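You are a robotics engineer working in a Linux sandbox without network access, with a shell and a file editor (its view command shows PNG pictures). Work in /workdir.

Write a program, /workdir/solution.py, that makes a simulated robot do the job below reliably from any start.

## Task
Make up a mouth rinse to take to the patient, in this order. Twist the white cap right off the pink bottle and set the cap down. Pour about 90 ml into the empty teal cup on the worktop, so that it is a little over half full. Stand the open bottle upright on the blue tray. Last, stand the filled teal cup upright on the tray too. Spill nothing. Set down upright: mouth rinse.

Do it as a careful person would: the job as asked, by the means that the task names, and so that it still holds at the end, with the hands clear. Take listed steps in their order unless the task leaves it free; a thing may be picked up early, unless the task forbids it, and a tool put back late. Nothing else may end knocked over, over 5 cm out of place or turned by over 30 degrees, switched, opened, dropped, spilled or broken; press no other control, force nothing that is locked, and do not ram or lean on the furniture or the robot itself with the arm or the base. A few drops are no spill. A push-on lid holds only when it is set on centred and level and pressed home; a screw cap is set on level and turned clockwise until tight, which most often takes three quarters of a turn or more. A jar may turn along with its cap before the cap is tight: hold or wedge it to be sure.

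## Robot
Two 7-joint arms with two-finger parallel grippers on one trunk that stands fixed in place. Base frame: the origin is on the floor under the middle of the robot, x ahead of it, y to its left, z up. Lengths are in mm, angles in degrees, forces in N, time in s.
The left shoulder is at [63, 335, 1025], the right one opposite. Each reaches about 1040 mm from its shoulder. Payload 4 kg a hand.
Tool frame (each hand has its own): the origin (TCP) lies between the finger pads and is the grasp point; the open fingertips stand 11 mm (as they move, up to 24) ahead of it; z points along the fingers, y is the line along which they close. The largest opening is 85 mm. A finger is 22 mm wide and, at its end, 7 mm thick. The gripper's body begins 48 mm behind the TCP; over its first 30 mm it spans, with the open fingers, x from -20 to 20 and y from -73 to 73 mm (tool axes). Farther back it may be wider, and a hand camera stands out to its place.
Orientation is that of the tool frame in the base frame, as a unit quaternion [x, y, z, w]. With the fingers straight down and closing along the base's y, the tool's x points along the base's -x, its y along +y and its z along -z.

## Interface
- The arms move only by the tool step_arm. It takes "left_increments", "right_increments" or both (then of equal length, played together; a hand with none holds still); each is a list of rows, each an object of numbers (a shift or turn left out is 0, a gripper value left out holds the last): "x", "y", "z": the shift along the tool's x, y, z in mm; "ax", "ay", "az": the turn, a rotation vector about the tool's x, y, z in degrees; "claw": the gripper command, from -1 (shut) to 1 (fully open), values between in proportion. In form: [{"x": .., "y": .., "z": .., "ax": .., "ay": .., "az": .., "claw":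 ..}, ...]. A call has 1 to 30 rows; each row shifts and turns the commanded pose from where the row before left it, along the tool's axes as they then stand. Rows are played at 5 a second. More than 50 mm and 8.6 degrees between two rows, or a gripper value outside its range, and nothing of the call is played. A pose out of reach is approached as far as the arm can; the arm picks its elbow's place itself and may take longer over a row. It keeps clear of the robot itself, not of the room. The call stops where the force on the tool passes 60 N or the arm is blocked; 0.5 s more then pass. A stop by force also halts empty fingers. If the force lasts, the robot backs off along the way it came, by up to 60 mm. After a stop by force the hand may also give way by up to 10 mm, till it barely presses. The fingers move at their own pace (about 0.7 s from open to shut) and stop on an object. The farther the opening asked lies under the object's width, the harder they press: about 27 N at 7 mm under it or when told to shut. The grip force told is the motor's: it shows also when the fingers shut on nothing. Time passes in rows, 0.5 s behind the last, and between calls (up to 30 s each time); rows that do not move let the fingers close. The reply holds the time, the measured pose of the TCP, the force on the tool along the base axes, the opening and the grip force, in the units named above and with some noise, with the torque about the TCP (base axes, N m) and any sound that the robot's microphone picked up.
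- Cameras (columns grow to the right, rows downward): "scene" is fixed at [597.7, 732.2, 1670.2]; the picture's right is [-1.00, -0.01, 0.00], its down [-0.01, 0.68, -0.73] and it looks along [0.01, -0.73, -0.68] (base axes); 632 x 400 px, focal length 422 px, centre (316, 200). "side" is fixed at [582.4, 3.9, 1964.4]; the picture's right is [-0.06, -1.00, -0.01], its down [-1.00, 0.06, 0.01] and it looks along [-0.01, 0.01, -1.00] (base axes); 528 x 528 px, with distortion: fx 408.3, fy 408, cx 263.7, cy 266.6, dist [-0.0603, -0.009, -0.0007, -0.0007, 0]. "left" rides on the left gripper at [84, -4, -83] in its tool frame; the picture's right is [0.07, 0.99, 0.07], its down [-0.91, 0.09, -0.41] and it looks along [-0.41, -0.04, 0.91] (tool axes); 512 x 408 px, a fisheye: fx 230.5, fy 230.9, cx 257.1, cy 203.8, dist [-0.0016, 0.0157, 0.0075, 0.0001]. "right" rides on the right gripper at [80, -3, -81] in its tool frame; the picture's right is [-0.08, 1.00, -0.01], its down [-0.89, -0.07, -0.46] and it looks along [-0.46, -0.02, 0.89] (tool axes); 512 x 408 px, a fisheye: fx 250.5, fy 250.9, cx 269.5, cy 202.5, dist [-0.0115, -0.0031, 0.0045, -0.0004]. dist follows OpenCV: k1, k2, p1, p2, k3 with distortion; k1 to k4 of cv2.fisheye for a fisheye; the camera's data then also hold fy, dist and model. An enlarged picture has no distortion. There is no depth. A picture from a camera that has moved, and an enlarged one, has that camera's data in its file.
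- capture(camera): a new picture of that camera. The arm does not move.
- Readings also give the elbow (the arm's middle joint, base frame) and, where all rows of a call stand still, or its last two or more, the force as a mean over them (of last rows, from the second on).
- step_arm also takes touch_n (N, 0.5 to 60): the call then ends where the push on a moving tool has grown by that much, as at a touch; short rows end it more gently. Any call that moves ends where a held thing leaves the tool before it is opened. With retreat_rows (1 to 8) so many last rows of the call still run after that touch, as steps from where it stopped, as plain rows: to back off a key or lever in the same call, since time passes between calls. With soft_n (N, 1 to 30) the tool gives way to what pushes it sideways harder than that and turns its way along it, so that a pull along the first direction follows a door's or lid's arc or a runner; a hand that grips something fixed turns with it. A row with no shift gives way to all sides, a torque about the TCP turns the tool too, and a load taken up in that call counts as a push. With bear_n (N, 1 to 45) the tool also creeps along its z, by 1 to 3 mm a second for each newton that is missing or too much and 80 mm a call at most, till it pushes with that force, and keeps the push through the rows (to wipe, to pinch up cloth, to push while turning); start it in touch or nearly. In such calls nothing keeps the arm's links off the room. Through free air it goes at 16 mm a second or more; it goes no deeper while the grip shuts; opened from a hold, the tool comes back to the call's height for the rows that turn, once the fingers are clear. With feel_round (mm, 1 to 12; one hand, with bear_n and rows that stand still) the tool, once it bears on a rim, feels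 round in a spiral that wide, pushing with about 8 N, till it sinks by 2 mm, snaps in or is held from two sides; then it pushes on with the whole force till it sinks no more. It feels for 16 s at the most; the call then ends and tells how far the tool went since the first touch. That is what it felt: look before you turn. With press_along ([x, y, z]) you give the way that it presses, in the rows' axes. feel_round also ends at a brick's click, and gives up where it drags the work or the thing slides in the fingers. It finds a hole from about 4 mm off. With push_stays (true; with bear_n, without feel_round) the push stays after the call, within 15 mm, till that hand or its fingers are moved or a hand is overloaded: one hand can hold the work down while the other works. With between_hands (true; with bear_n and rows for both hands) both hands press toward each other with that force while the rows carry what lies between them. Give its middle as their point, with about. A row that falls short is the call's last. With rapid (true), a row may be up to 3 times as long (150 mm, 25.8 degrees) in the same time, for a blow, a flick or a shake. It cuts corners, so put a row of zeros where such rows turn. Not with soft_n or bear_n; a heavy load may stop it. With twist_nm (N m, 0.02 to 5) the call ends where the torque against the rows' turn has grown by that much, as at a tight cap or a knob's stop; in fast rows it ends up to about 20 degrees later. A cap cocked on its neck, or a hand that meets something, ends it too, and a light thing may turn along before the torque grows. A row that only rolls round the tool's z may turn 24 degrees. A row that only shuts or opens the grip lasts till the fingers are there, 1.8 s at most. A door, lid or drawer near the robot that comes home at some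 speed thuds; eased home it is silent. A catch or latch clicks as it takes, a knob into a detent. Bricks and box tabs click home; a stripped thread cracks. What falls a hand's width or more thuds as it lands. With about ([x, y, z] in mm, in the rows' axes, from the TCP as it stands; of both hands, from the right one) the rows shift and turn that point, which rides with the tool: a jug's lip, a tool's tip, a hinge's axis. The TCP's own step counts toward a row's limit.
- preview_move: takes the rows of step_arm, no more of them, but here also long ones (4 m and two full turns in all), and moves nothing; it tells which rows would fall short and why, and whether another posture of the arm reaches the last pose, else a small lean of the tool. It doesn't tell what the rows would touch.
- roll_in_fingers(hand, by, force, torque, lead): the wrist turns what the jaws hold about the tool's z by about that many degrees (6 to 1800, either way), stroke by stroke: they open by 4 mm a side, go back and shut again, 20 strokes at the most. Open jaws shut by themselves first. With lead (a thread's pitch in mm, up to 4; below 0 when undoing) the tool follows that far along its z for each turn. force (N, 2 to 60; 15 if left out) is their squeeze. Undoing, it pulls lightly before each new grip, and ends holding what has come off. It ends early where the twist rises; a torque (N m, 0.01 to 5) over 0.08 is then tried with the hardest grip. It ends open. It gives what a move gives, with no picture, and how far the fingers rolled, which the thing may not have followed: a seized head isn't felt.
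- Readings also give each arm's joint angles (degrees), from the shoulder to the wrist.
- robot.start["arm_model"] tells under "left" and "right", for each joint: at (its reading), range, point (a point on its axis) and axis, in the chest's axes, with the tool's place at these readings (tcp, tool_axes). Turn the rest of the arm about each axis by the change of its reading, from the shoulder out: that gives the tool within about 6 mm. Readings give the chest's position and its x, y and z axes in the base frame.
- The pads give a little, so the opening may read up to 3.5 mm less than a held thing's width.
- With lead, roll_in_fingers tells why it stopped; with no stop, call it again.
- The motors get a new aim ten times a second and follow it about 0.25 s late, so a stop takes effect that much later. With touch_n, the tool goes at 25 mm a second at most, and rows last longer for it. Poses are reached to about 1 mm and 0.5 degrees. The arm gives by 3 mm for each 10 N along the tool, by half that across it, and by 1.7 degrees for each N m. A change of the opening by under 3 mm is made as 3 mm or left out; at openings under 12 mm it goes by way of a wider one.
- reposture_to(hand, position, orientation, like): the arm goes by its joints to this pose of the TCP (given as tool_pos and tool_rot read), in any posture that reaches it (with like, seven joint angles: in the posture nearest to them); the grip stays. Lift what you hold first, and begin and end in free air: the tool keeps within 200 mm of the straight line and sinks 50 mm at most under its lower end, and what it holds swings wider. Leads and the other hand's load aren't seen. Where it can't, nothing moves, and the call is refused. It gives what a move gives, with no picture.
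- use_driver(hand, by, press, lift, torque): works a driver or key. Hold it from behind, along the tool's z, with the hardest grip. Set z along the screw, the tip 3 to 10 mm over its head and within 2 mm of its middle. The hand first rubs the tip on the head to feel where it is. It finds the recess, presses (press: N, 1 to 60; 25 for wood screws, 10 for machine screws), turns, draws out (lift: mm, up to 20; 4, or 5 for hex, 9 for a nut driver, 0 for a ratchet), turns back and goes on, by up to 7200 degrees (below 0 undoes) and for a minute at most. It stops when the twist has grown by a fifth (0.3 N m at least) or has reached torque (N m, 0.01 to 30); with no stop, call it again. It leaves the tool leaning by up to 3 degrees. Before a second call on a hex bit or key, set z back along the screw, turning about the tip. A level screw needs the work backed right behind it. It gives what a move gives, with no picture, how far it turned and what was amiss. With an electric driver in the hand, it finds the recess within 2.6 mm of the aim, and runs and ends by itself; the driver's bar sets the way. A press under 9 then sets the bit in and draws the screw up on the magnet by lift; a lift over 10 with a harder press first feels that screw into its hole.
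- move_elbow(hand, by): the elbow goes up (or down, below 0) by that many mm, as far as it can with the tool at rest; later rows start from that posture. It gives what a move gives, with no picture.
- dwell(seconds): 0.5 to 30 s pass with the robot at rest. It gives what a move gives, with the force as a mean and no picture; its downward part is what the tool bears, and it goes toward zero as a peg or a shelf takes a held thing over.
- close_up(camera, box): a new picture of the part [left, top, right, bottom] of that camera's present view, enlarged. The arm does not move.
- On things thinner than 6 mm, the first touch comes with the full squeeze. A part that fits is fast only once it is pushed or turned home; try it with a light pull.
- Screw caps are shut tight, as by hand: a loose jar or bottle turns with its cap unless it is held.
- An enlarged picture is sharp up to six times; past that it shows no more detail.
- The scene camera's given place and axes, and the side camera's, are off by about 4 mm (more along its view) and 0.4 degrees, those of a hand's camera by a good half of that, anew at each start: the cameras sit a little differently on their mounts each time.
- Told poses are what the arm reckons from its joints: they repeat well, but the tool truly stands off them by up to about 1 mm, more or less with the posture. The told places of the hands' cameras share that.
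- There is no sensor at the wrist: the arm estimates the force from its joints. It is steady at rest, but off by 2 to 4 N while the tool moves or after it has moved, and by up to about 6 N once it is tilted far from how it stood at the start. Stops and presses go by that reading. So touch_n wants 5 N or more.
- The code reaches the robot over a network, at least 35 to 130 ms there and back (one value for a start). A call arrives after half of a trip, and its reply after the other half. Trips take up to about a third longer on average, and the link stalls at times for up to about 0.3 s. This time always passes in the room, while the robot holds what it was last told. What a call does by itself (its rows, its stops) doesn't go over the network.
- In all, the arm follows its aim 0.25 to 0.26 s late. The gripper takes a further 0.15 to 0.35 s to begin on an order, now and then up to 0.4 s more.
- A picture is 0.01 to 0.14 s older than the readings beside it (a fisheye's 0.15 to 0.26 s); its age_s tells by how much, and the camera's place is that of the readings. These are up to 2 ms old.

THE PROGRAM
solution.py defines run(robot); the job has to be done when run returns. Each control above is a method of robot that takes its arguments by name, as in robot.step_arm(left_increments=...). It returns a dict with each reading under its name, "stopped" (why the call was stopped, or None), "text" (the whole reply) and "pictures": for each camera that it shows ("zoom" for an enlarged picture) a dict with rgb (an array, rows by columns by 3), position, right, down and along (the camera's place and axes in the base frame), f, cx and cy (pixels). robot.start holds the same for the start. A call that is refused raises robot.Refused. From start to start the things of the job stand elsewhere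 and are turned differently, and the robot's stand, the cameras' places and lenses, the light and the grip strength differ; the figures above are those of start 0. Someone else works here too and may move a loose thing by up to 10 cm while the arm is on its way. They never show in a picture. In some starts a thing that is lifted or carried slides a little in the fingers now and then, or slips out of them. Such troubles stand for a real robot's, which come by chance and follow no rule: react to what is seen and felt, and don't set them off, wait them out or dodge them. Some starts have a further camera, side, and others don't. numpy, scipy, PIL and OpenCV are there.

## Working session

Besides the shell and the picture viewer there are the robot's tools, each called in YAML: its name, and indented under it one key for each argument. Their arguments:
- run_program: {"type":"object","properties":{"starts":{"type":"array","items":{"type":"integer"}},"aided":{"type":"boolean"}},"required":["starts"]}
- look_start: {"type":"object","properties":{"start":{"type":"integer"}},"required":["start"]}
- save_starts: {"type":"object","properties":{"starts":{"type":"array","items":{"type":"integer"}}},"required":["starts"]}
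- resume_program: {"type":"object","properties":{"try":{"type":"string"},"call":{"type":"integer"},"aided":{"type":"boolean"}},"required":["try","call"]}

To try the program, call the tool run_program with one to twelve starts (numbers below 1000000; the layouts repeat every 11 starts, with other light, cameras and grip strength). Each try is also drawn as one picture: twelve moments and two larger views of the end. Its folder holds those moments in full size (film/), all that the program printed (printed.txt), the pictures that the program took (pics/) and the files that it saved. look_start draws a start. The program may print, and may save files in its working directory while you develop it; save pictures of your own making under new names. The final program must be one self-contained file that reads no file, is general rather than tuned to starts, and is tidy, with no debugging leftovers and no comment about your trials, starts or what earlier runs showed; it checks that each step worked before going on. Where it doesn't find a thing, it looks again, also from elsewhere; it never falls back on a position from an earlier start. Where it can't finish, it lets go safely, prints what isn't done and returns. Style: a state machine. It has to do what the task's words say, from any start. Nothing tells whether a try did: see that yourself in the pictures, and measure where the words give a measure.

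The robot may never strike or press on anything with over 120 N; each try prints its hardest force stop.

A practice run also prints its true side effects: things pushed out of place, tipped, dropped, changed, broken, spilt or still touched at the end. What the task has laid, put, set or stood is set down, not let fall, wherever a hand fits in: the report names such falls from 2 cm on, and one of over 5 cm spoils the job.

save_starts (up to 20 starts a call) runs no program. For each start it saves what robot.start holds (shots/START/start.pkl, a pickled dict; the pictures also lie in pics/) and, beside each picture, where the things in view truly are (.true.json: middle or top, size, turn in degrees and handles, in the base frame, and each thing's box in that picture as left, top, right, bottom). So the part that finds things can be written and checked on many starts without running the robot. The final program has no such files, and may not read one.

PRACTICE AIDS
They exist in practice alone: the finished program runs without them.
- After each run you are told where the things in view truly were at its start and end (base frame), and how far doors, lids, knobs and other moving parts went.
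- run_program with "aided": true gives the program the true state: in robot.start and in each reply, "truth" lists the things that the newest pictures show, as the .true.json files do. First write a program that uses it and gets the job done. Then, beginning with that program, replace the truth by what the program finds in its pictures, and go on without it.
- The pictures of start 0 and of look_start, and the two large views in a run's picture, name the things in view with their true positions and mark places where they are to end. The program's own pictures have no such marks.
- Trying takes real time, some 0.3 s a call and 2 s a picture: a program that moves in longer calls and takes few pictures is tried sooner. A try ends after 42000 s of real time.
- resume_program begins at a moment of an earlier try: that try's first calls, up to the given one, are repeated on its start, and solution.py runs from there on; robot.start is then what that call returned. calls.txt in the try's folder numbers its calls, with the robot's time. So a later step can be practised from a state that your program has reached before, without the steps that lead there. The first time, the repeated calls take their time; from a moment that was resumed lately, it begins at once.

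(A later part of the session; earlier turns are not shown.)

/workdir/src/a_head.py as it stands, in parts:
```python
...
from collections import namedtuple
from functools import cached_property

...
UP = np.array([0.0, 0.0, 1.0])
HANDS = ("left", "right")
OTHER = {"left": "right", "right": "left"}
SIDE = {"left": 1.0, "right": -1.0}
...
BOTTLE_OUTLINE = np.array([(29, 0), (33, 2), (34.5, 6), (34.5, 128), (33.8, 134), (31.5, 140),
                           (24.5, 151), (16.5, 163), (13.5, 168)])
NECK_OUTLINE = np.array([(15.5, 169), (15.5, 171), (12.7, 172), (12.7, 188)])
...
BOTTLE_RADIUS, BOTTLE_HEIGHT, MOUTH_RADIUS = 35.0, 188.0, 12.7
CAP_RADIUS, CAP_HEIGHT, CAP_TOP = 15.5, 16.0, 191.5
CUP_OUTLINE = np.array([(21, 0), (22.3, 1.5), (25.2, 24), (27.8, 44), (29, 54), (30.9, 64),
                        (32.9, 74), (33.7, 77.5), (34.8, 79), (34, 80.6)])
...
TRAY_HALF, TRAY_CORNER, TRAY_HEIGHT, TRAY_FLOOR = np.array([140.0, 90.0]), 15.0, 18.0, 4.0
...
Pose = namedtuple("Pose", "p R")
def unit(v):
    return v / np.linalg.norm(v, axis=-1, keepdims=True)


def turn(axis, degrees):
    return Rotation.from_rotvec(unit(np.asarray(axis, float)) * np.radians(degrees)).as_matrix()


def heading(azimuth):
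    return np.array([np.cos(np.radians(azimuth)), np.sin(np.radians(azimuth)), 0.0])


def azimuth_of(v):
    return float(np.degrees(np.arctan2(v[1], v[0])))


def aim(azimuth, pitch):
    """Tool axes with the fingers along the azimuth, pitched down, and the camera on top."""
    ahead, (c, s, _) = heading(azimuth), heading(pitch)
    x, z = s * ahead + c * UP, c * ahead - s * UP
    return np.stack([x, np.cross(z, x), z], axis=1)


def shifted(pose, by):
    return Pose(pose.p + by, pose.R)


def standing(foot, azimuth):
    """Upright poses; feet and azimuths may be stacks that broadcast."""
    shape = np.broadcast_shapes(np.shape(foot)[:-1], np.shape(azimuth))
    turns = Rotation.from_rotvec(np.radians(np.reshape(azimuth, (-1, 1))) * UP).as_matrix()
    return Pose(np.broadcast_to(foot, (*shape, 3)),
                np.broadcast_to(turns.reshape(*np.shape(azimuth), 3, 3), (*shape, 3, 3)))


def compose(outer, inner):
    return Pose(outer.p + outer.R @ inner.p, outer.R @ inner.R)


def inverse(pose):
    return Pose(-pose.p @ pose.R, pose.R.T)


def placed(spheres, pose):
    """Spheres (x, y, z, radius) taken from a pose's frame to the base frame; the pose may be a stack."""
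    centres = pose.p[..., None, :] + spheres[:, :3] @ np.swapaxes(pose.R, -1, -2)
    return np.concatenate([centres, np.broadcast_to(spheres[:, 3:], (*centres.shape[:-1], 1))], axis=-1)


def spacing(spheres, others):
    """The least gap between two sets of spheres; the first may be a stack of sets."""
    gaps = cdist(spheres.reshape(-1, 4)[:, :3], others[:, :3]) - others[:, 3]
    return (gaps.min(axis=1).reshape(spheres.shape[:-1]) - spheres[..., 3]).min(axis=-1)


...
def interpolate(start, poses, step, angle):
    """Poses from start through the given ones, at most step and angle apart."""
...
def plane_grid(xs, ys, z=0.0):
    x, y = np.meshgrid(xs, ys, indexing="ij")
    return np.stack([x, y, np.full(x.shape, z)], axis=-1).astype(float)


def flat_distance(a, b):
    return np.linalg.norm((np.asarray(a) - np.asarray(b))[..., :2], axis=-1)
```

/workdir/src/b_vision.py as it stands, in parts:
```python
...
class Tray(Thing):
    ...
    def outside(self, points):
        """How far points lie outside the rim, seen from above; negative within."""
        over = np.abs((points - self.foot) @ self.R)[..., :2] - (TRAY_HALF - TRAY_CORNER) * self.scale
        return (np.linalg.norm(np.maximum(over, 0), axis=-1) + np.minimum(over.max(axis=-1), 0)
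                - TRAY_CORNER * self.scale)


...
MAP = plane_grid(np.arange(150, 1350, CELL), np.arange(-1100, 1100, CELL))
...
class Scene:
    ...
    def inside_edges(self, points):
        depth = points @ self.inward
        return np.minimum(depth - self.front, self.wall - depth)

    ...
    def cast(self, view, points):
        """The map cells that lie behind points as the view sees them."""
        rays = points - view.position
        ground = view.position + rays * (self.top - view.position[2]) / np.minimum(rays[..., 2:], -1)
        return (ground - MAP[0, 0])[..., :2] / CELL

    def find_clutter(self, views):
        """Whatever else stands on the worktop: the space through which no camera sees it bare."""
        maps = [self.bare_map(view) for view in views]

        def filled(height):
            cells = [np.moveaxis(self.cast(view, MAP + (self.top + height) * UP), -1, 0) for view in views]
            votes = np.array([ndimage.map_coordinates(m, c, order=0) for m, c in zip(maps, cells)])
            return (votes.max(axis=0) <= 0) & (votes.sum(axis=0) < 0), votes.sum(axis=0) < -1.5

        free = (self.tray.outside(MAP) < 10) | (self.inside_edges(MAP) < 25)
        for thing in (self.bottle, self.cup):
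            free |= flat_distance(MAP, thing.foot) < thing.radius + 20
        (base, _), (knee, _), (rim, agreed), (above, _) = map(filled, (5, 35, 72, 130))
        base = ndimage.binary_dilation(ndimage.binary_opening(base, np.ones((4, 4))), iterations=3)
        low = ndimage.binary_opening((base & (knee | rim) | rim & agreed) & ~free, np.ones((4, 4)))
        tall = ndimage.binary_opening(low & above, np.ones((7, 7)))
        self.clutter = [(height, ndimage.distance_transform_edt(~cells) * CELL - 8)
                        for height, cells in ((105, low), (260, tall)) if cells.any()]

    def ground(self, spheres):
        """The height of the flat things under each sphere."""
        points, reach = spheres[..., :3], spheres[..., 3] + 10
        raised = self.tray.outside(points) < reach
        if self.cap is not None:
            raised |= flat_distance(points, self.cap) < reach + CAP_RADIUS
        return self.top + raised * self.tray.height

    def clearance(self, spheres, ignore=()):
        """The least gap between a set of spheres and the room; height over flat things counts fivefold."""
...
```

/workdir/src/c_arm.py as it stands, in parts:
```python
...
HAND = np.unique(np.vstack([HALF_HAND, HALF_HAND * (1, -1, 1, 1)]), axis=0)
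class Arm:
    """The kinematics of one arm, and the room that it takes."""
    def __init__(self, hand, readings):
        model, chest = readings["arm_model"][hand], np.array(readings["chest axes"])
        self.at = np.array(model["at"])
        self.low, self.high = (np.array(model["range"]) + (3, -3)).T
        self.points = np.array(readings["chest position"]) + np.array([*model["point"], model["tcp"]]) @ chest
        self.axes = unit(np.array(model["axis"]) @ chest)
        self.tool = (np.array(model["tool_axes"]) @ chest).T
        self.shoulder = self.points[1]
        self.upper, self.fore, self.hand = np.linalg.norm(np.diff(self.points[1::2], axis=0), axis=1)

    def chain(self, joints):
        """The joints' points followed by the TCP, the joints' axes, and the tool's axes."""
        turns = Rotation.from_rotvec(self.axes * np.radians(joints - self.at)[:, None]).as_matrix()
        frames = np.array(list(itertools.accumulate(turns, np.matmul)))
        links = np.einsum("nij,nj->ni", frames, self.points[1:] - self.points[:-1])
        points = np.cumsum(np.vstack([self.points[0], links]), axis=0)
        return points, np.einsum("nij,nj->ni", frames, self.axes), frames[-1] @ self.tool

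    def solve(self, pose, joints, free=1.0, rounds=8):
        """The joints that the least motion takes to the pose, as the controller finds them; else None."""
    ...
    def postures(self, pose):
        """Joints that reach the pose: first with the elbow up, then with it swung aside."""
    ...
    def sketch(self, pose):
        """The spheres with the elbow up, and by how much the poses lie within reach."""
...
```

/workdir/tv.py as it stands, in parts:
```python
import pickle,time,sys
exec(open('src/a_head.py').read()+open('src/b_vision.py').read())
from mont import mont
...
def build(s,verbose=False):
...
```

View /workdir/viz/a.png

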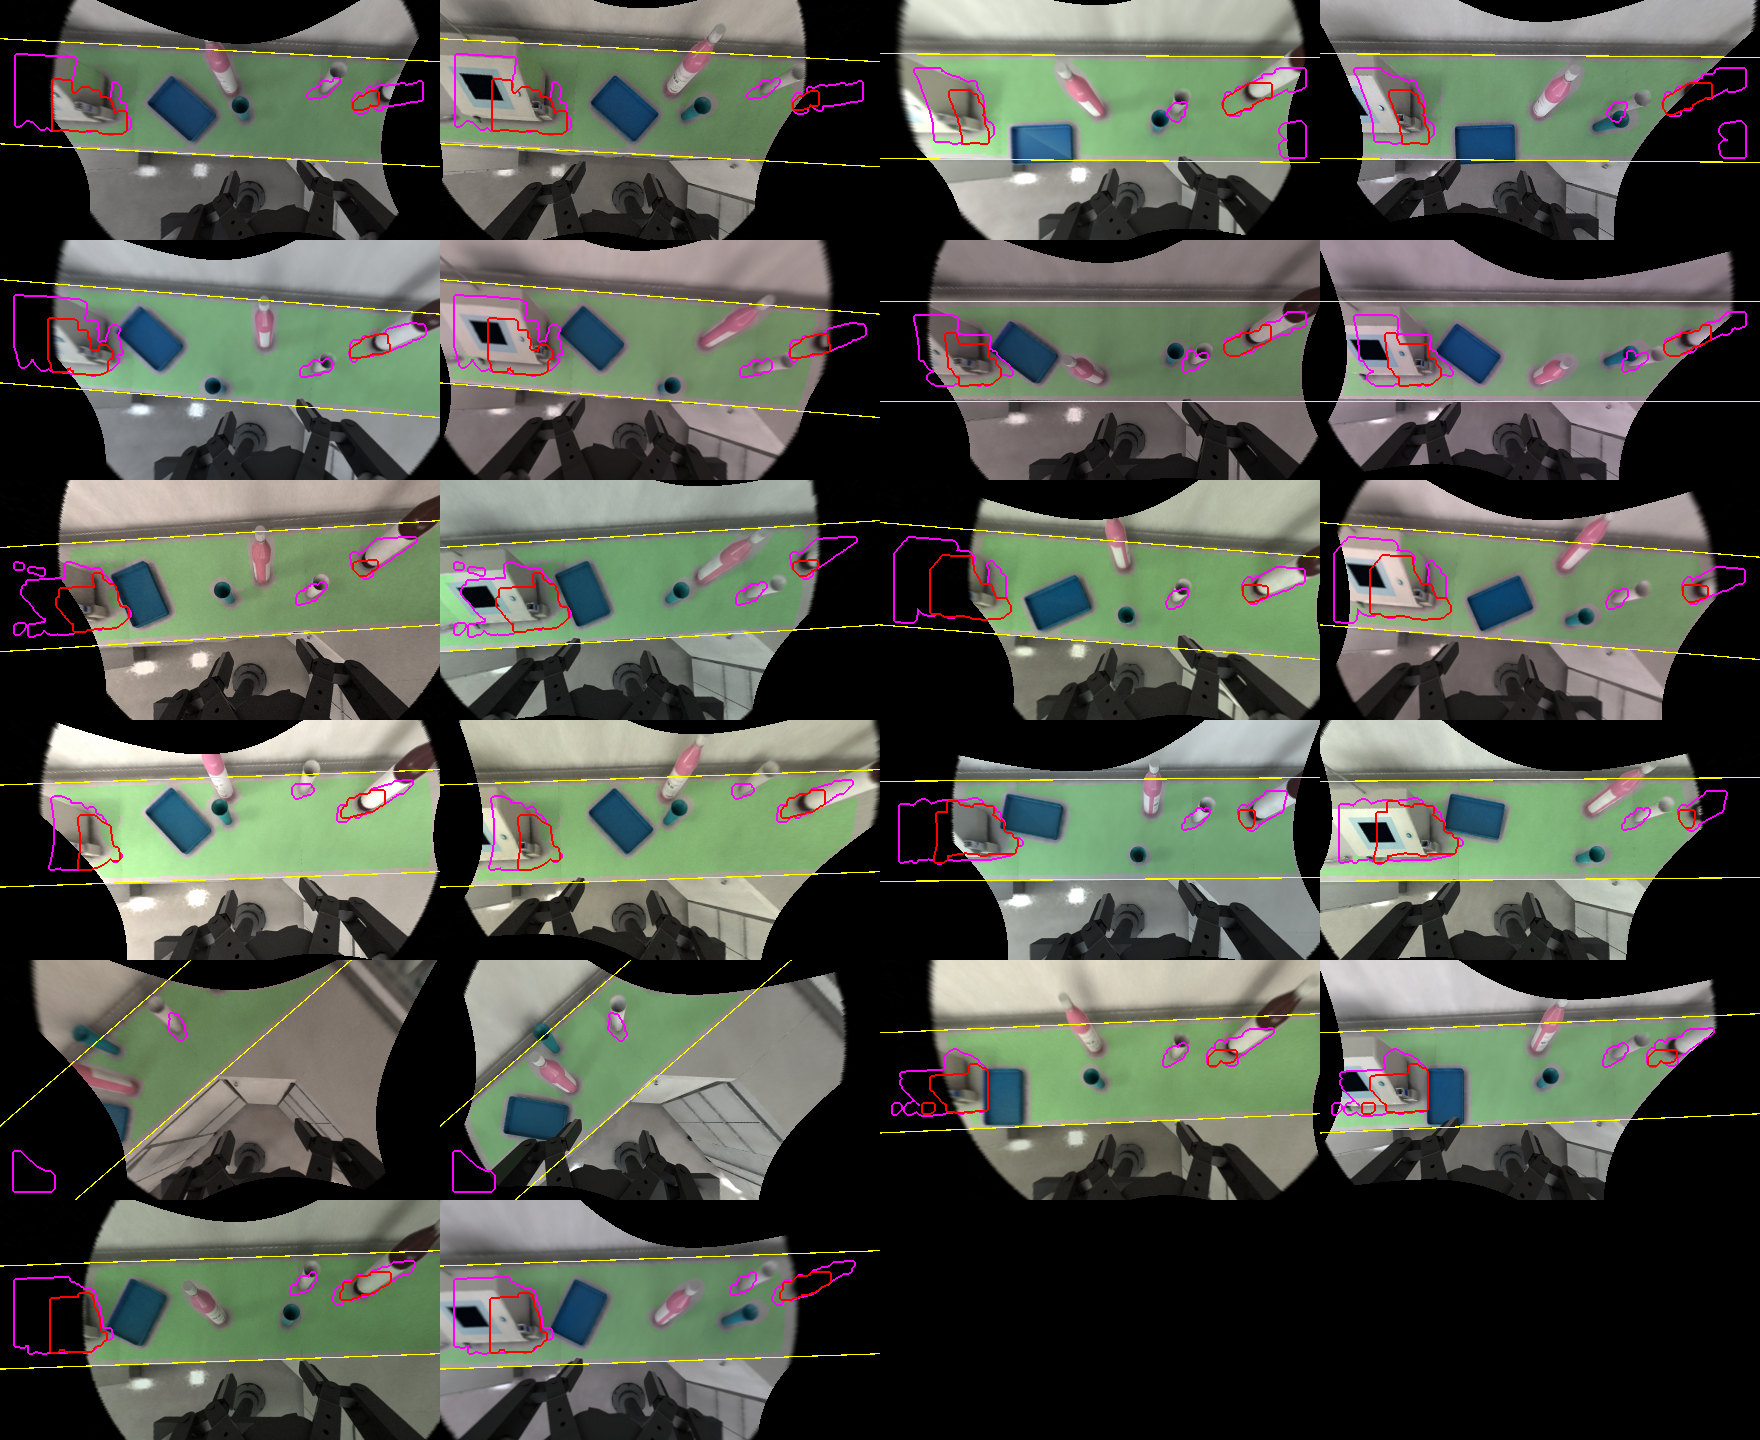

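```bash
cd /workdir && python - <<'E'
s=open('src/b_vision.py').read()
old=s[s.index("        def filled(height):"):s.index("        self.clutter = [(height")]
new='''        def objections(height):
            """How many views are blocked at that height; -1 where one of them sees through."""
            cells = [np.moveaxis(self.cast(view, MAP + (self.top + height) * UP), -1, 0) for view in views]
            votes = np.array([ndimage.map_coordinates(m, c, order=0) for m, c in zip(maps, cells)])
            return np.where(votes.max(axis=0) > 0, -1, -votes.sum(axis=0))

        free = (self.tray.outside(MAP) < 10) | (self.inside_edges(MAP) < 25)
        for thing in (self.bottle, self.cup):
            free |= flat_distance(MAP, thing.foot) < thing.radius + 20
        base, lower, upper, above = map(objections, (5, 35, 72, 130))
        base = ndimage.binary_dilation(ndimage.binary_opening(base > 0, np.ones((4, 4))), iterations=3)
        low = ndimage.binary_opening((base & (np.maximum(lower, upper) > 0) | (upper > 1)) & ~free, np.ones((4, 4)))
        tall = ndimage.binary_opening(low & (above > 0), np.ones((7, 7)))
        tall = ndimage.binary_propagation(tall, mask=low & (above >= 0))
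'''
s=s.replace(old,new)
open('src/b_vision.py','w').write(s)
E
cat > src/d_plan.py <<'E'

# ---------------------------------------------------------------- planning

# A grip is the tool's pose in the frame of the thing, whose x points the way the hand comes.
# (height over the foot, pitch, how far the thing's axis lies ahead of the TCP); the first is for working.
GRIPS = {"bottle": [(80, 10, 0), (108, 25, 0)], "cup": [(43, 22, 8)]}
AZIMUTHS = np.arange(-110.0, 111, 10)
LIFTS = (14, 30, 115)
HOVER, BACK_OFF = 300.0, 80.0
ENOUGH, AMPLE = 3.0, 35.0
TILTS = np.array([0, 12, 25, 38, 50, 56, 62, 68, 73, 78, 83, 88, 94, 100, 108.0])
TILT_OVER_CUP = 50.0

# Where a carried thing may end, the tool's poses from there on, and a test that finds the other hand's part.
Goal = namedtuple("Goal", "score pose tail partner")
Leg = namedtuple("Leg", "hand grip start joints route goal partner")
Visit = namedtuple("Visit", "hand joints poses")
Hold = namedtuple("Hold", "hand thing grip")


def grips(thing):
    return [Pose(np.array([-ahead, 0, height * thing.scale]), aim(0, pitch))
            for height, pitch, ahead in GRIPS[thing.name]]


def skin(thing, step=30, sides=10):
    """Points on the surface of the bottle or the cup, as spheres without size in its own frame."""
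    outline = np.vstack([BOTTLE_OUTLINE, NECK_OUTLINE]) if thing.name == "bottle" else CUP_OUTLINE
    heights = np.linspace(0, outline[-1, 1], int(outline[-1, 1] / step) + 2)
    radii = np.interp(np.maximum(heights, 6), outline[:, 1], outline[:, 0])
    points = [r * heading(a + 90) + z * UP for r, z in zip(radii, heights) for a in np.arange(sides) * 360 / sides]
    return np.insert(thing.scale * np.array(points), 3, 0, axis=1)


def best_few(scores, poses, count, apart=(55, 25)):
    """Indices of the best poses of a stack, leaving out those much like a better one."""
    scores, found = scores.copy(), []
    while len(found) < count and scores.size and np.isfinite(scores.max()):
        found.append(np.unravel_index(np.argmax(scores), scores.shape))
        alike = poses.R[..., 0] @ poses.R[found[-1]][:, 0] > np.cos(np.radians(apart[1]))
        scores[alike & (flat_distance(poses.p, poses.p[found[-1]]) < apart[0])] = -np.inf
    return found


@contextmanager
def supposing(thing, foot):
    """Plan as if the thing stood elsewhere."""
    true_foot, thing.foot = thing.foot, foot
    try:
        yield
    finally:
        thing.foot = true_foot


class Planner:
    """Chooses hands, places and paths. Whichever hand has no part in a step waits at its rest pose."""

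    def __init__(self, scene, arms):
        self.scene, self.arms = scene, arms
        self.rest = {hand: Pose(np.array([400, 400 * SIDE[hand], 1240.0]), aim(-15 * SIDE[hand], 52)) for hand in HANDS}
        self.rest_joints = {hand: next(arms[hand].postures(self.rest[hand])) for hand in HANDS}
        self.resting = {hand: arms[hand].body(self.rest_joints[hand]) for hand in HANDS}

    # -- tests

    def room(self, hand, pose, ignore=(), other=None):
        """A quick measure, up to AMPLE, of how freely the arm stands at a stack of tool poses."""
        spheres, ease = self.arms[hand].sketch(pose)
        other = self.resting[OTHER[hand]] if other is None else other
        return np.min([self.scene.clearance(spheres, ignore), spacing(spheres, other) - 10, ease,
                       np.full(ease.shape, AMPLE)], axis=0)

    def clear(self, hand, joints, ignore, other):
        body = self.arms[hand].body(joints)
        other = self.resting[OTHER[hand]] if other is None else other
        return spacing(body, other) > 5 and (self.scene.inward is None or self.scene.clearance(body, ignore) > 0)

    def follow(self, hand, joints, poses, ignore=(), other=None):
        """The joints at each of the poses when the tool goes through them in straight lines; None if it can't."""
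        arm, trail = self.arms[hand], []
        for pose in poses:
            points, _, R = arm.chain(joints)
            for step in interpolate(Pose(points[-1], R), [pose], 35, 9):
                reached = arm.solve(step, joints)
                if reached is None or np.abs(reached - joints).max() > 35 or not self.clear(hand, reached, ignore, other):
                    return None
                joints = reached
            trail.append(joints)
        return trail

    def swings(self, hand, joints, goal, other):
        """Whether the arm can go by its joints from one posture to another."""
        return all(self.clear(hand, between, (), other) for between in np.linspace(joints, goal, 16)[1:])

    def visit(self, hand, poses, ignore=(), other=None):
        """A posture at the first pose from which the hand can go through the others."""
        for joints in self.arms[hand].postures(poses[0]):
            if self.follow(hand, joints, poses, ignore, other):
                return Visit(hand, joints, poses)
        return None

    # -- taking, carrying and setting down

    def hover(self, pose):
        return Pose(np.maximum(pose.p, (-np.inf, -np.inf, self.scene.top + HOVER)), pose.R)

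    def way_in(self, grasp):
        """Above, just before and at a grasp; the hand leaves the same way."""
        before = shifted(grasp, 8 * UP - BACK_OFF * grasp.R[..., 2])
        return [self.hover(before), before, grasp]

    def stands(self, hand, thing, grip, feet):
        """Scores and poses for taking or leaving the thing at these places, from all sides."""
        poses = standing(np.reshape(feet, (-1, 1, 3)), AZIMUTHS)
        hover, before, grasp = self.way_in(compose(poses, grip))
        between = Pose((before.p + grasp.p) / 2, grasp.R)
        room = np.min([self.room(hand, pose, [thing]) for pose in (hover, before, between, grasp)], axis=0)
        outward = unit((poses.p - self.arms[hand].shoulder) * (1, 1, 0))
        askew = np.degrees(np.arccos(np.clip((outward * poses.R[..., 0]).sum(axis=-1), -1, 1)))
        return np.where(room > ENOUGH, room - 0.15 * askew, -np.inf), poses

    def set_downs(self, hand, thing, grip, feet, merit, partner=None):
        scores, poses = self.stands(hand, thing, grip, feet)
        scores += (merit - 0.02 * flat_distance(feet, thing.foot))[:, None]
        chosen = [(scores[i], Pose(poses.p[i], poses.R[i])) for i in best_few(scores, poses, 8)]
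        return [Goal(score, pose, self.way_in(compose(pose, grip))[::-1], partner) for score, pose in chosen]

    def route(self, hand, thing, grip, start, end):
        """The thing's poses on a low way from start to end, straight or round one corner."""
        scene, load = self.scene, skin(thing)
        first = azimuth_of(start.R[:, 0])
        swing = (azimuth_of(end.R[:, 0]) - first + 180) % 360 - 180
        if flat_distance(start.p, end.p) < 5 and abs(swing) < 2:
            return []
        corners = np.vstack([(start.p + end.p) / 2, MAP[::14, ::14].reshape(-1, 3)])
        detours = flat_distance(corners, start.p) + flat_distance(corners, end.p) - flat_distance(start.p, end.p)
        keep = (detours < 450) & ((scene.inside_edges(corners) > 35) | (detours < 1))
        corners, detours = corners[keep], detours[keep]
        halfway = first + swing / 2 + np.array([0, -35, 35])[:, None]
        parts = np.linspace(0, 1, 11)[:, None, None]
        for lift in LIFTS:
            level = lambda p, z=scene.top + lift: p * (1, 1, 0) + z * UP
            for count, needed in ((1, 20), (len(corners), ENOUGH)):
                room = AMPLE
                for foot, azimuth in ((start.p, first), (end.p, first + swing)):
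                    poses = standing(level(foot + parts[..., None] * (corners[:count] - foot)),
                                     azimuth + parts * (halfway - azimuth))
                    gaps = np.minimum(self.room(hand, compose(poses, grip), [thing]),
                                      scene.clearance(placed(load, poses), [thing]))
                    room = np.minimum(room, (gaps + np.maximum(20 - gaps[0], 0) * (parts < 0.15)).min(axis=0))
                scores = np.where(room > needed, room - 0.05 * detours[:count] - [[0], [4], [4]], -np.inf)
                if np.isfinite(scores.max()):
                    i, j = np.unravel_index(np.argmax(scores), scores.shape)
                    corner = [standing(level(corners[j]), halfway[i, 0])] if i or j else []
                    return [Pose(level(start.p), start.R), *corner, Pose(level(end.p), end.R)]
        return None

    def leg(self, thing, goals, hold=None, working=False):
        """How one hand brings the thing to one of goals(hand, grip), with the grip that it has, if it has one."""
        options = []
        for hand in [hold.hand] if hold else HANDS:
            for rank, grip in enumerate([hold.grip] if hold else grips(thing)[:1 if working else None]):
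                if hold:
                    starts = [(0, Pose(thing.foot, thing.R))]
                else:
                    scores, poses = self.stands(hand, thing, grip, thing.foot)
                    starts = [(scores[i], Pose(poses.p[i], poses.R[i])) for i in best_few(scores, poses, 3, (1, 5))]
                for goal, (score, start) in itertools.product(goals(hand, grip) if starts else [], starts):
                    twist = np.degrees(Rotation.from_matrix(start.R.T @ goal.pose.R).magnitude())
                    options.append((score + goal.score - 0.05 * twist - 15 * rank, hand, grip, start, goal))
        fallback = None
        for _, hand, grip, start, goal in sorted(options, key=lambda option: -option[0])[:16]:
            leg = self.try_leg(hand, thing, grip, start, goal, hold)
            if leg and (not leg.route or leg.route[0].p[2] < self.scene.top + LIFTS[-1] - 1):
                return leg
            fallback = fallback or leg
        return fallback

    def try_leg(self, hand, thing, grip, start, goal, hold):
        route = self.route(hand, thing, grip, start, goal.pose)
        if route is None:
            return None
        entry = [] if hold else self.way_in(compose(start, grip))
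        poses = entry + [compose(pose, grip) for pose in route] + goal.tail
        for joints in [self.arms[hand].joints] if hold else self.arms[hand].postures(entry[0]):
            trail = self.follow(hand, joints, poses, [thing])
            partner = trail and (goal.partner is None or goal.partner(goal, trail[-len(goal.tail):]))
            if partner:
                return Leg(hand, grip, start, joints, route, goal, partner)
        return None

    def free_spots(self, radius, ignore=()):
        """Bare places on the worktop, with a merit for the room round them."""
        scene = self.scene
        spots = MAP[::6, ::6].reshape(-1, 3) + scene.top * UP
        spots = spots[(scene.inside_edges(spots) > radius + 25) & (scene.tray.outside(spots) > radius + 20)]
        room = scene.clearance(np.insert(spots + 60 * UP, 3, 0, axis=1)[:, None], ignore) - radius
        if scene.cap is not None:
            room = np.minimum(room, flat_distance(spots, scene.cap) - radius)
        return spots[room > 45], 0.15 * np.minimum(room[room > 45] - 130, 0)

    def handy(self, thing):
        """Goals on the worktop that lie as well as can be for both hands."""
        spots, merit = self.free_spots(thing.radius, [thing])
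        merit -= 0.2 * np.max([flat_distance(spots, arm.shoulder) for arm in self.arms.values()], axis=0)
        best = np.argsort(-merit)[:60]
        return lambda hand, grip: self.set_downs(hand, thing, grip, spots[best], merit[best])

    def relay(self, thing, onward):
        """A leg to a handy place from where onward() finds a way."""
        def leads_on(goal, _):
            with supposing(thing, goal.pose.p):
                return onward()

        handy = self.handy(thing)
        return self.leg(thing, lambda hand, grip: [goal._replace(partner=leads_on) for goal in handy(hand, grip)])

    # -- uncapping

    def over(self, hand, tops):
        """Fingers straight down at these places, with the wrist in the middle of its turn."""
        outward = tops - self.arms[hand].shoulder
        azimuths = np.degrees(np.arctan2(outward[..., 1], outward[..., 0]))
        return compose(standing(tops, azimuths), Pose(CAP_GRIP * UP, aim(0, 90)))

    def stations(self, hand, grip):
        """Goals where this hand holds the standing bottle and the other reaches its cap from above."""
        bottle, other = self.scene.bottle, OTHER[hand]

        def uncapping(goal, trail):
            on = self.over(other, goal.pose.p + bottle.height * UP)
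            holder = self.arms[hand].body(trail[0])
            visit = self.visit(other, [shifted(on, CAP_HOVER * UP), on], [bottle], holder)
            with supposing(bottle, goal.pose.p):
                return visit and self.cap_way(other, visit.joints, visit.poses[0], holder) and visit

        spots, merit = self.free_spots(bottle.radius, [bottle])
        spots, merit = np.vstack([spots, bottle.foot]), np.append(merit, 5)
        room = self.room(other, self.over(other, spots + (bottle.height + CAP_HOVER) * UP), [bottle])
        keep = room > ENOUGH
        merit += room + 0.5 * max([goal.score for goal in self.pourings(hand, grip)], default=-40)
        return self.set_downs(hand, bottle, grip, spots[keep], merit[keep], uncapping) if keep.any() else []

    def cap_way(self, hand, joints, start, holder):
        """The tool's poses that take the cap from over the bottle down to a bare place."""
        spots, merit = self.free_spots(CAP_RADIUS + 10)
        down = self.over(hand, spots + CAP_HEIGHT * UP)
        high = Pose(down.p * (1, 1, 0) + start.p[2] * UP, down.R)
        room = np.minimum(self.room(hand, shifted(down, 20 * UP), (), holder), self.room(hand, high, (), holder))
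        scores = (room + merit - 0.05 * flat_distance(spots, start.p)
                  + 0.08 * np.minimum(flat_distance(spots, self.scene.cup.foot), 280))
        for i in best_few(np.where(room > ENOUGH, scores, -np.inf), down, 8):
            poses = [Pose(high.p[i], high.R[i]), Pose(down.p[i], down.R[i])]
            if self.follow(hand, joints, [poses[0], shifted(poses[1], 20 * UP)], (), holder):
                return poses
        return None

    # -- pouring

    def tilted(self, azimuth, side, tilts, grip):
        """The bottle's poses at these tilts: its lip comes over the cup and stays as low as it can."""
        bottle, cup = self.scene.bottle, self.scene.cup
        R = Rotation.from_rotvec(np.radians(side * tilts)[:, None] * heading(azimuth)).as_matrix() @ turn(UP, azimuth)
        short = LIP_SHORT + 100 * np.maximum(1 - tilts / TILT_OVER_CUP, 0)
        lip = bottle.scale * np.array([0, -side * MOUTH_RADIUS, BOTTLE_HEIGHT])
        poses = Pose(cup.foot + cup.height * UP - short[:, None] * side * heading(azimuth - 90) - R @ lip, R)
        spheres = np.concatenate([placed(skin(bottle, 2, 12), poses), placed(HAND, compose(poses, grip))], axis=1)
        beside = flat_distance(spheres[..., :3], cup.foot) - spheres[..., 3] - cup.radius
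        floor = np.maximum(self.scene.ground(spheres) + 12, cup.foot[2] + cup.height + 6 - 8 * np.maximum(beside - 4, 0))
        rise = (floor + spheres[..., 3] - spheres[..., 2]).max(axis=1)
        return shifted(poses, rise[:, None] * UP), rise

    def pourings(self, hand, grip):
        """Goals beside the cup from which this hand can pour while the other one watches."""
        bottle, cup, goals = self.scene.bottle, self.scene.cup, []

        def watching(goal, trail):
            load = [placed(skin(bottle), compose(pose, inverse(grip))) for pose in goal.tail]
            swept = np.vstack(load + [self.arms[hand].body(joints) for joints in trail])
            return self.watch(OTHER[hand], azimuth_of(goal.pose.p - cup.foot), swept)

        for azimuth, side in itertools.product(AZIMUTHS, (1, -1)):
            askew = abs(azimuth - azimuth_of(cup.foot - 120 * side * heading(azimuth - 90) - self.arms[hand].shoulder))
            if askew > 60:
                continue
            poses, rise = self.tilted(azimuth, side, TILTS, grip)
            tool = compose(poses, grip)
            room = min(self.room(hand, tool, [bottle, cup]).min(),
                       self.scene.clearance(placed(skin(bottle), poses), [bottle, cup]).min())
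            if room > ENOUGH and self.scene.inside_edges(poses.p[0]) > -60:
                score = (room - 0.2 * askew - 0.6 * np.interp(78, TILTS, rise) + 4 * side * SIDE[hand]
                         + 0.2 * min(self.scene.inside_edges(poses.p[0]) - 35, 0))
                goals.append(Goal(score, Pose(poses.p[0], poses.R[0]), list(map(Pose, *tool)), watching))
        return sorted(goals, key=lambda goal: -goal.score)[:10]

    def watch(self, hand, toward_bottle, swept):
        """Where this hand's camera looks into the cup past the bottle's neck."""
        cup = self.scene.cup
        aside = np.arange(-110.0, 111, 10)
        ways = standing(cup.foot + cup.height * UP, toward_bottle + aside)
        for distance in (230, 290, 350):
            R = aim(0, WATCH_DIP - CAMERA_DIP)
            poses = compose(ways, Pose(-distance * aim(0, WATCH_DIP)[:, 2] - R @ CAMERA_PLACE, R))
            room = np.min([self.room(hand, pose, [self.scene.bottle], swept) for pose in (poses, self.hover(poses))], axis=0)
            scores = np.where(room > 15, room - 0.15 * np.abs(np.abs(aside) - 55), -np.inf)
            for i in best_few(scores, poses, 3, (1000, 15)):
                pose = Pose(poses.p[i], poses.R[i])
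                visit = self.visit(hand, [self.hover(pose), pose], [self.scene.bottle], swept)
                if visit:
                    return visit
        return None

    # -- the tray

    def tray_spots(self, thing):
        tray = self.scene.tray
        spots = plane_grid(np.arange(-80, 81, 20), np.arange(-30, 31, 15), TRAY_FLOOR).reshape(-1, 3)
        spots = tray.foot + tray.scale * spots @ tray.R.T
        room = self.scene.clearance(np.insert(spots + 60 * UP, 3, 0, axis=1)[:, None], [thing]) - thing.radius
        merit = 0.5 * (np.minimum(-tray.outside(spots), 72) + np.minimum(room, 40))
        keep = (room > 12) & (self.scene.inside_edges(spots) > 30)
        return spots[keep], merit[keep]

    def cup_places(self, hand, grip):
        cup = self.scene.cup
        spots, merit = self.tray_spots(cup)
        return self.set_downs(hand, cup, grip, spots, merit) if len(spots) else []

    def bottle_places(self, hand, grip):
        """Goals on the tray that leave the cup a good place."""
        bottle = self.scene.bottle
        spots, merit = self.tray_spots(bottle)
        for i, spot in enumerate(spots):
            with supposing(bottle, spot):
                left = [] if flat_distance(spot, self.scene.tray.foot) < 55 else [
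                    goal.score for other in HANDS for goal in self.cup_places(other, grips(self.scene.cup)[0])]
            merit[i] += 1.5 * max(left, default=-50)
        return self.set_downs(hand, bottle, grip, spots, merit) if len(spots) else []
E
python - <<'E'
s=open('/workdir/src/a_head.py').read()
s=s.replace("from functools","from contextlib import contextmanager\nfrom functools")
open('/workdir/src/a_head.py','w').write(s)
s=open('/workdir/src/d_plan.py').read()
s=s.replace("TILT_OVER_CUP = 50.0\n","""TILT_OVER_CUP = 50.0
LIP_SHORT = 13.0  # how far short of the cup's middle the lip stays
CAP_GRIP, CAP_HOVER = 7.0, 60.0  # the TCP's height over the cap's top, and how far it starts above that
CAMERA_PLACE, CAMERA_DIP, WATCH_DIP = np.array([82.0, 0, -82]), 25.0, 58.0
""")
open('/workdir/src/d_plan.py','w').write(s)
s=open('/workdir/src/c_arm.py').read()
s=s.replace('''self.at = np.array(model["at"])''','''self.at = self.joints = np.array(model["at"])''')
open('/workdir/src/c_arm.py','w').write(s)
E
cat > tp.py <<'E'
import sys,time,pickle,os
exec(open('tv.py').read().split("if __name__")[0])
exec(open('src/c_arm.py').read()+open('src/d_plan.py').read())
def fmt(p): return '(%d,%d|%d)'%(p.p[0],p.p[1],azimuth_of(p.R[:,0]))
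def sim(sc,start,log):
    arms={h:Arm(h,start) for h in HANDS}; P=Planner(sc,arms); st={'hold':None}
    def do(thing,leg,tag):
        hold=st['hold']; a=arms[leg.hand]
        poses=([] if hold else P.way_in(compose(leg.start,leg.grip)))+[compose(p,leg.grip) for p in leg.route]+leg.goal.tail[:1]
        a.joints=P.follow(leg.hand,leg.joints,poses,[thing])[-1]
        log.append('%s:%s h%d %s>%s%s L%d s%d'%(tag,leg.hand[0],leg.grip.p[2],'' if hold else fmt(leg.start),fmt(leg.route[1])+'>' if len(leg.route)>2 else '',fmt(leg.goal.pose),leg.route[0].p[2]-sc.top+.5 if leg.route else 0,leg.goal.score))
        thing.foot,thing.R=np.array(leg.goal.pose.p),leg.goal.pose.R; st['hold']=Hold(leg.hand,thing,leg.grip)
    def deliver(thing,goals,tag,working=False):
        leg=st['hold'] and P.leg(thing,goals,st['hold'])
        if not leg and st['hold']:
            if thing.foot[2]>sc.level(thing.foot)+3:
                l=P.leg(thing,P.handy(thing),st['hold'])
                if not l: log.append('NO putdown'); return None
                do(thing,l,'down')
            st['hold']=None
        leg=leg or P.leg(thing,goals,None,working)
        if not leg:
            l=P.relay(thing,lambda:P.leg(thing,goals,None,working))
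            if not l: log.append('NO '+tag); return None
            do(thing,l,'relay'); st['hold']=None; leg=l.partner
        do(thing,leg,tag); return leg
    leg=deliver(sc.bottle,P.stations,'station',True)
    if not leg: return False
    v=leg.partner; w=P.cap_way(v.hand,v.joints,v.poses[0],arms[leg.hand].body(arms[leg.hand].joints)); sc.cap=w[1].p; log.append('cap'+fmt(w[1]))
    leg=deliver(sc.bottle,P.pourings,'pour',True)
    if not leg:
        l=P.relay(sc.cup,lambda:P.leg(sc.bottle,P.pourings,None,True))
        if not l: return False
        do(sc.cup,l,'movecup'); st['hold']=None; leg=deliver(sc.bottle,P.pourings,'pour',True)
    p=leg.partner.poses[1]; log.append('watch(%d,%d,%d|%d)'%(*p.p[:2],p.p[2]-sc.top,azimuth_of(p.R[:,2])))
    if not deliver(sc.bottle,P.bottle_places,'btray'): return False
    st['hold']=None
    return bool(deliver(sc.cup,P.cup_places,'ctray'))
if __name__=='__main__':
    for s in map(int,sys.argv[1:]) if sys.argv[1:] else (0,1,2,3,4,5,6,7,8,10,20):
        sc,full,D=build(s); log=[]; t0=time.time(); ok=sim(sc,D['start'],log); print(s,ok,'%.0fs'%(time.time()-t0),' | '.join(log),flush=True)
E
python tp.py
```

```text
0 True 3s station:l h82 (901,-60|-50)>(640,90|-50)>(630,-320|-50) L30 s45 | cap(600,-470|-14) | pour:l h82 >(640,90|-50)>(863,-45|-50) L30 s23 | watch(670,-143,165|10) | btray:l h82 >(845,214|-9) L30 s213 | ctray:r h44 (766,-126|19)>(763,121|29) L30 s85
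1 True 4s station:l h83 (790,1|-29)>(640,160|-40)>(630,-440|-50) L30 s35 | cap(600,-200|14) | pour:l h83 >(640,20|-85)>(807,-207|-50) L30 s25 | watch(614,-305,165|10) | btray:l h83 >(634,331|-29) L30 s195 | ctray:r h44 (710,-288|-9)>(638,207|40) L30 s80
2 True 3s station:l h81 (834,-224|-19)>(600,-230|-50) L14 s78 | cap(570,-560|-23) | pour:l h81 >(780,-120|-70)>(646,106|-19) L30 s28 | watch(528,-74,163|40) | btray:l h81 >(895,370|0) L30 s209 | ctray:l h43 (603,-11|-19)>(790,301|0) L30 s83
3 True 3s station:l h79 (659,0|-29)>(600,-140|-40) L14 s80 | cap(600,-320|1) | pour:l h79 >(824,-258|-40) L14 s28 | watch(651,-387,161|20) | btray:l h79 >(819,388|40) L30 s188 | ctray:l h42 (743,-354|-59)>(725,309|-9) L30 s76
4 True 6s station:l h80 (859,-214|-9)>(630,-200|-40) L14 s62 | cap(630,-350|-1) | pour:l h80 >(640,90|-29)>(794,65|-19) L14 s28 | watch(676,-115,162|40) | btray:l h80 >(829,387|29) L30 s204 | ctray:r h43 (751,-52|19)>(920,-190|29)>(719,338|40) L14 s82
5 True 9s station:l h80 (922,-121|-29)>(850,-260|-24)>(600,-290|-19) L30 s63 | cap(570,-500|-18) | pour:l h80 >(850,-260|-29)>(725,-53|-40) L30 s26 | watch(552,-182,163|19) | btray:l h80 >(712,257|-19) L30 s209 | ctray:r h43 (644,-149|40)>(732,134|40) L30 s84
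6 True 3s relay:r h108 (973,-37|40)>(850,-190|35)>(630,10|29) L14 s-104 | station:r h80 (630,10|50)>(600,310|50) L14 s78 | cap(600,100|-23) | pour:r h80 >(780,-190|30)>(865,-163|9) L30 s28 | watch(780,34,163|-50) | btray:r h80 >(640,-120|19)>(884,224|29) L30 s212 | ctray:r h43 (843,-40|19)>(796,141|29) L30 s86
7 True 3s station:r h79 (897,-256|19)>(990,-50|29)>(630,220|40) L14 s71 | cap(600,370|3) | pour:r h79 >(990,-190|25)>(673,-323|9) L14 s27 | watch(588,-125,161|-50) | btray:r h79 >(990,-330|-9)>(867,238|40) L14 s117 | ctray:l h42 (651,-200|-40)>(640,160|-9)>(824,327|19) L30 s30
8 True 525s station:r h82 (714,444|50)>(570,370|50) L14 s46 | cap(390,550|32) | NO pour | movecup:l h44 (901,520|0)>(990,440|29)>(720,160|-9) L115 s-138 | pour:l h82 (570,370|40)>(720,286|0) L14 s27 | watch(671,75,164|59) | btray:l h82 >(574,662|9) L30 s195 | ctray:l h44 (720,160|-9)>(621,352|-45)>(523,545|-9) L30 s75
Still running in the background as job /tmp/bash_jobs.1000/a345e49414f6 (pid 2963).
```

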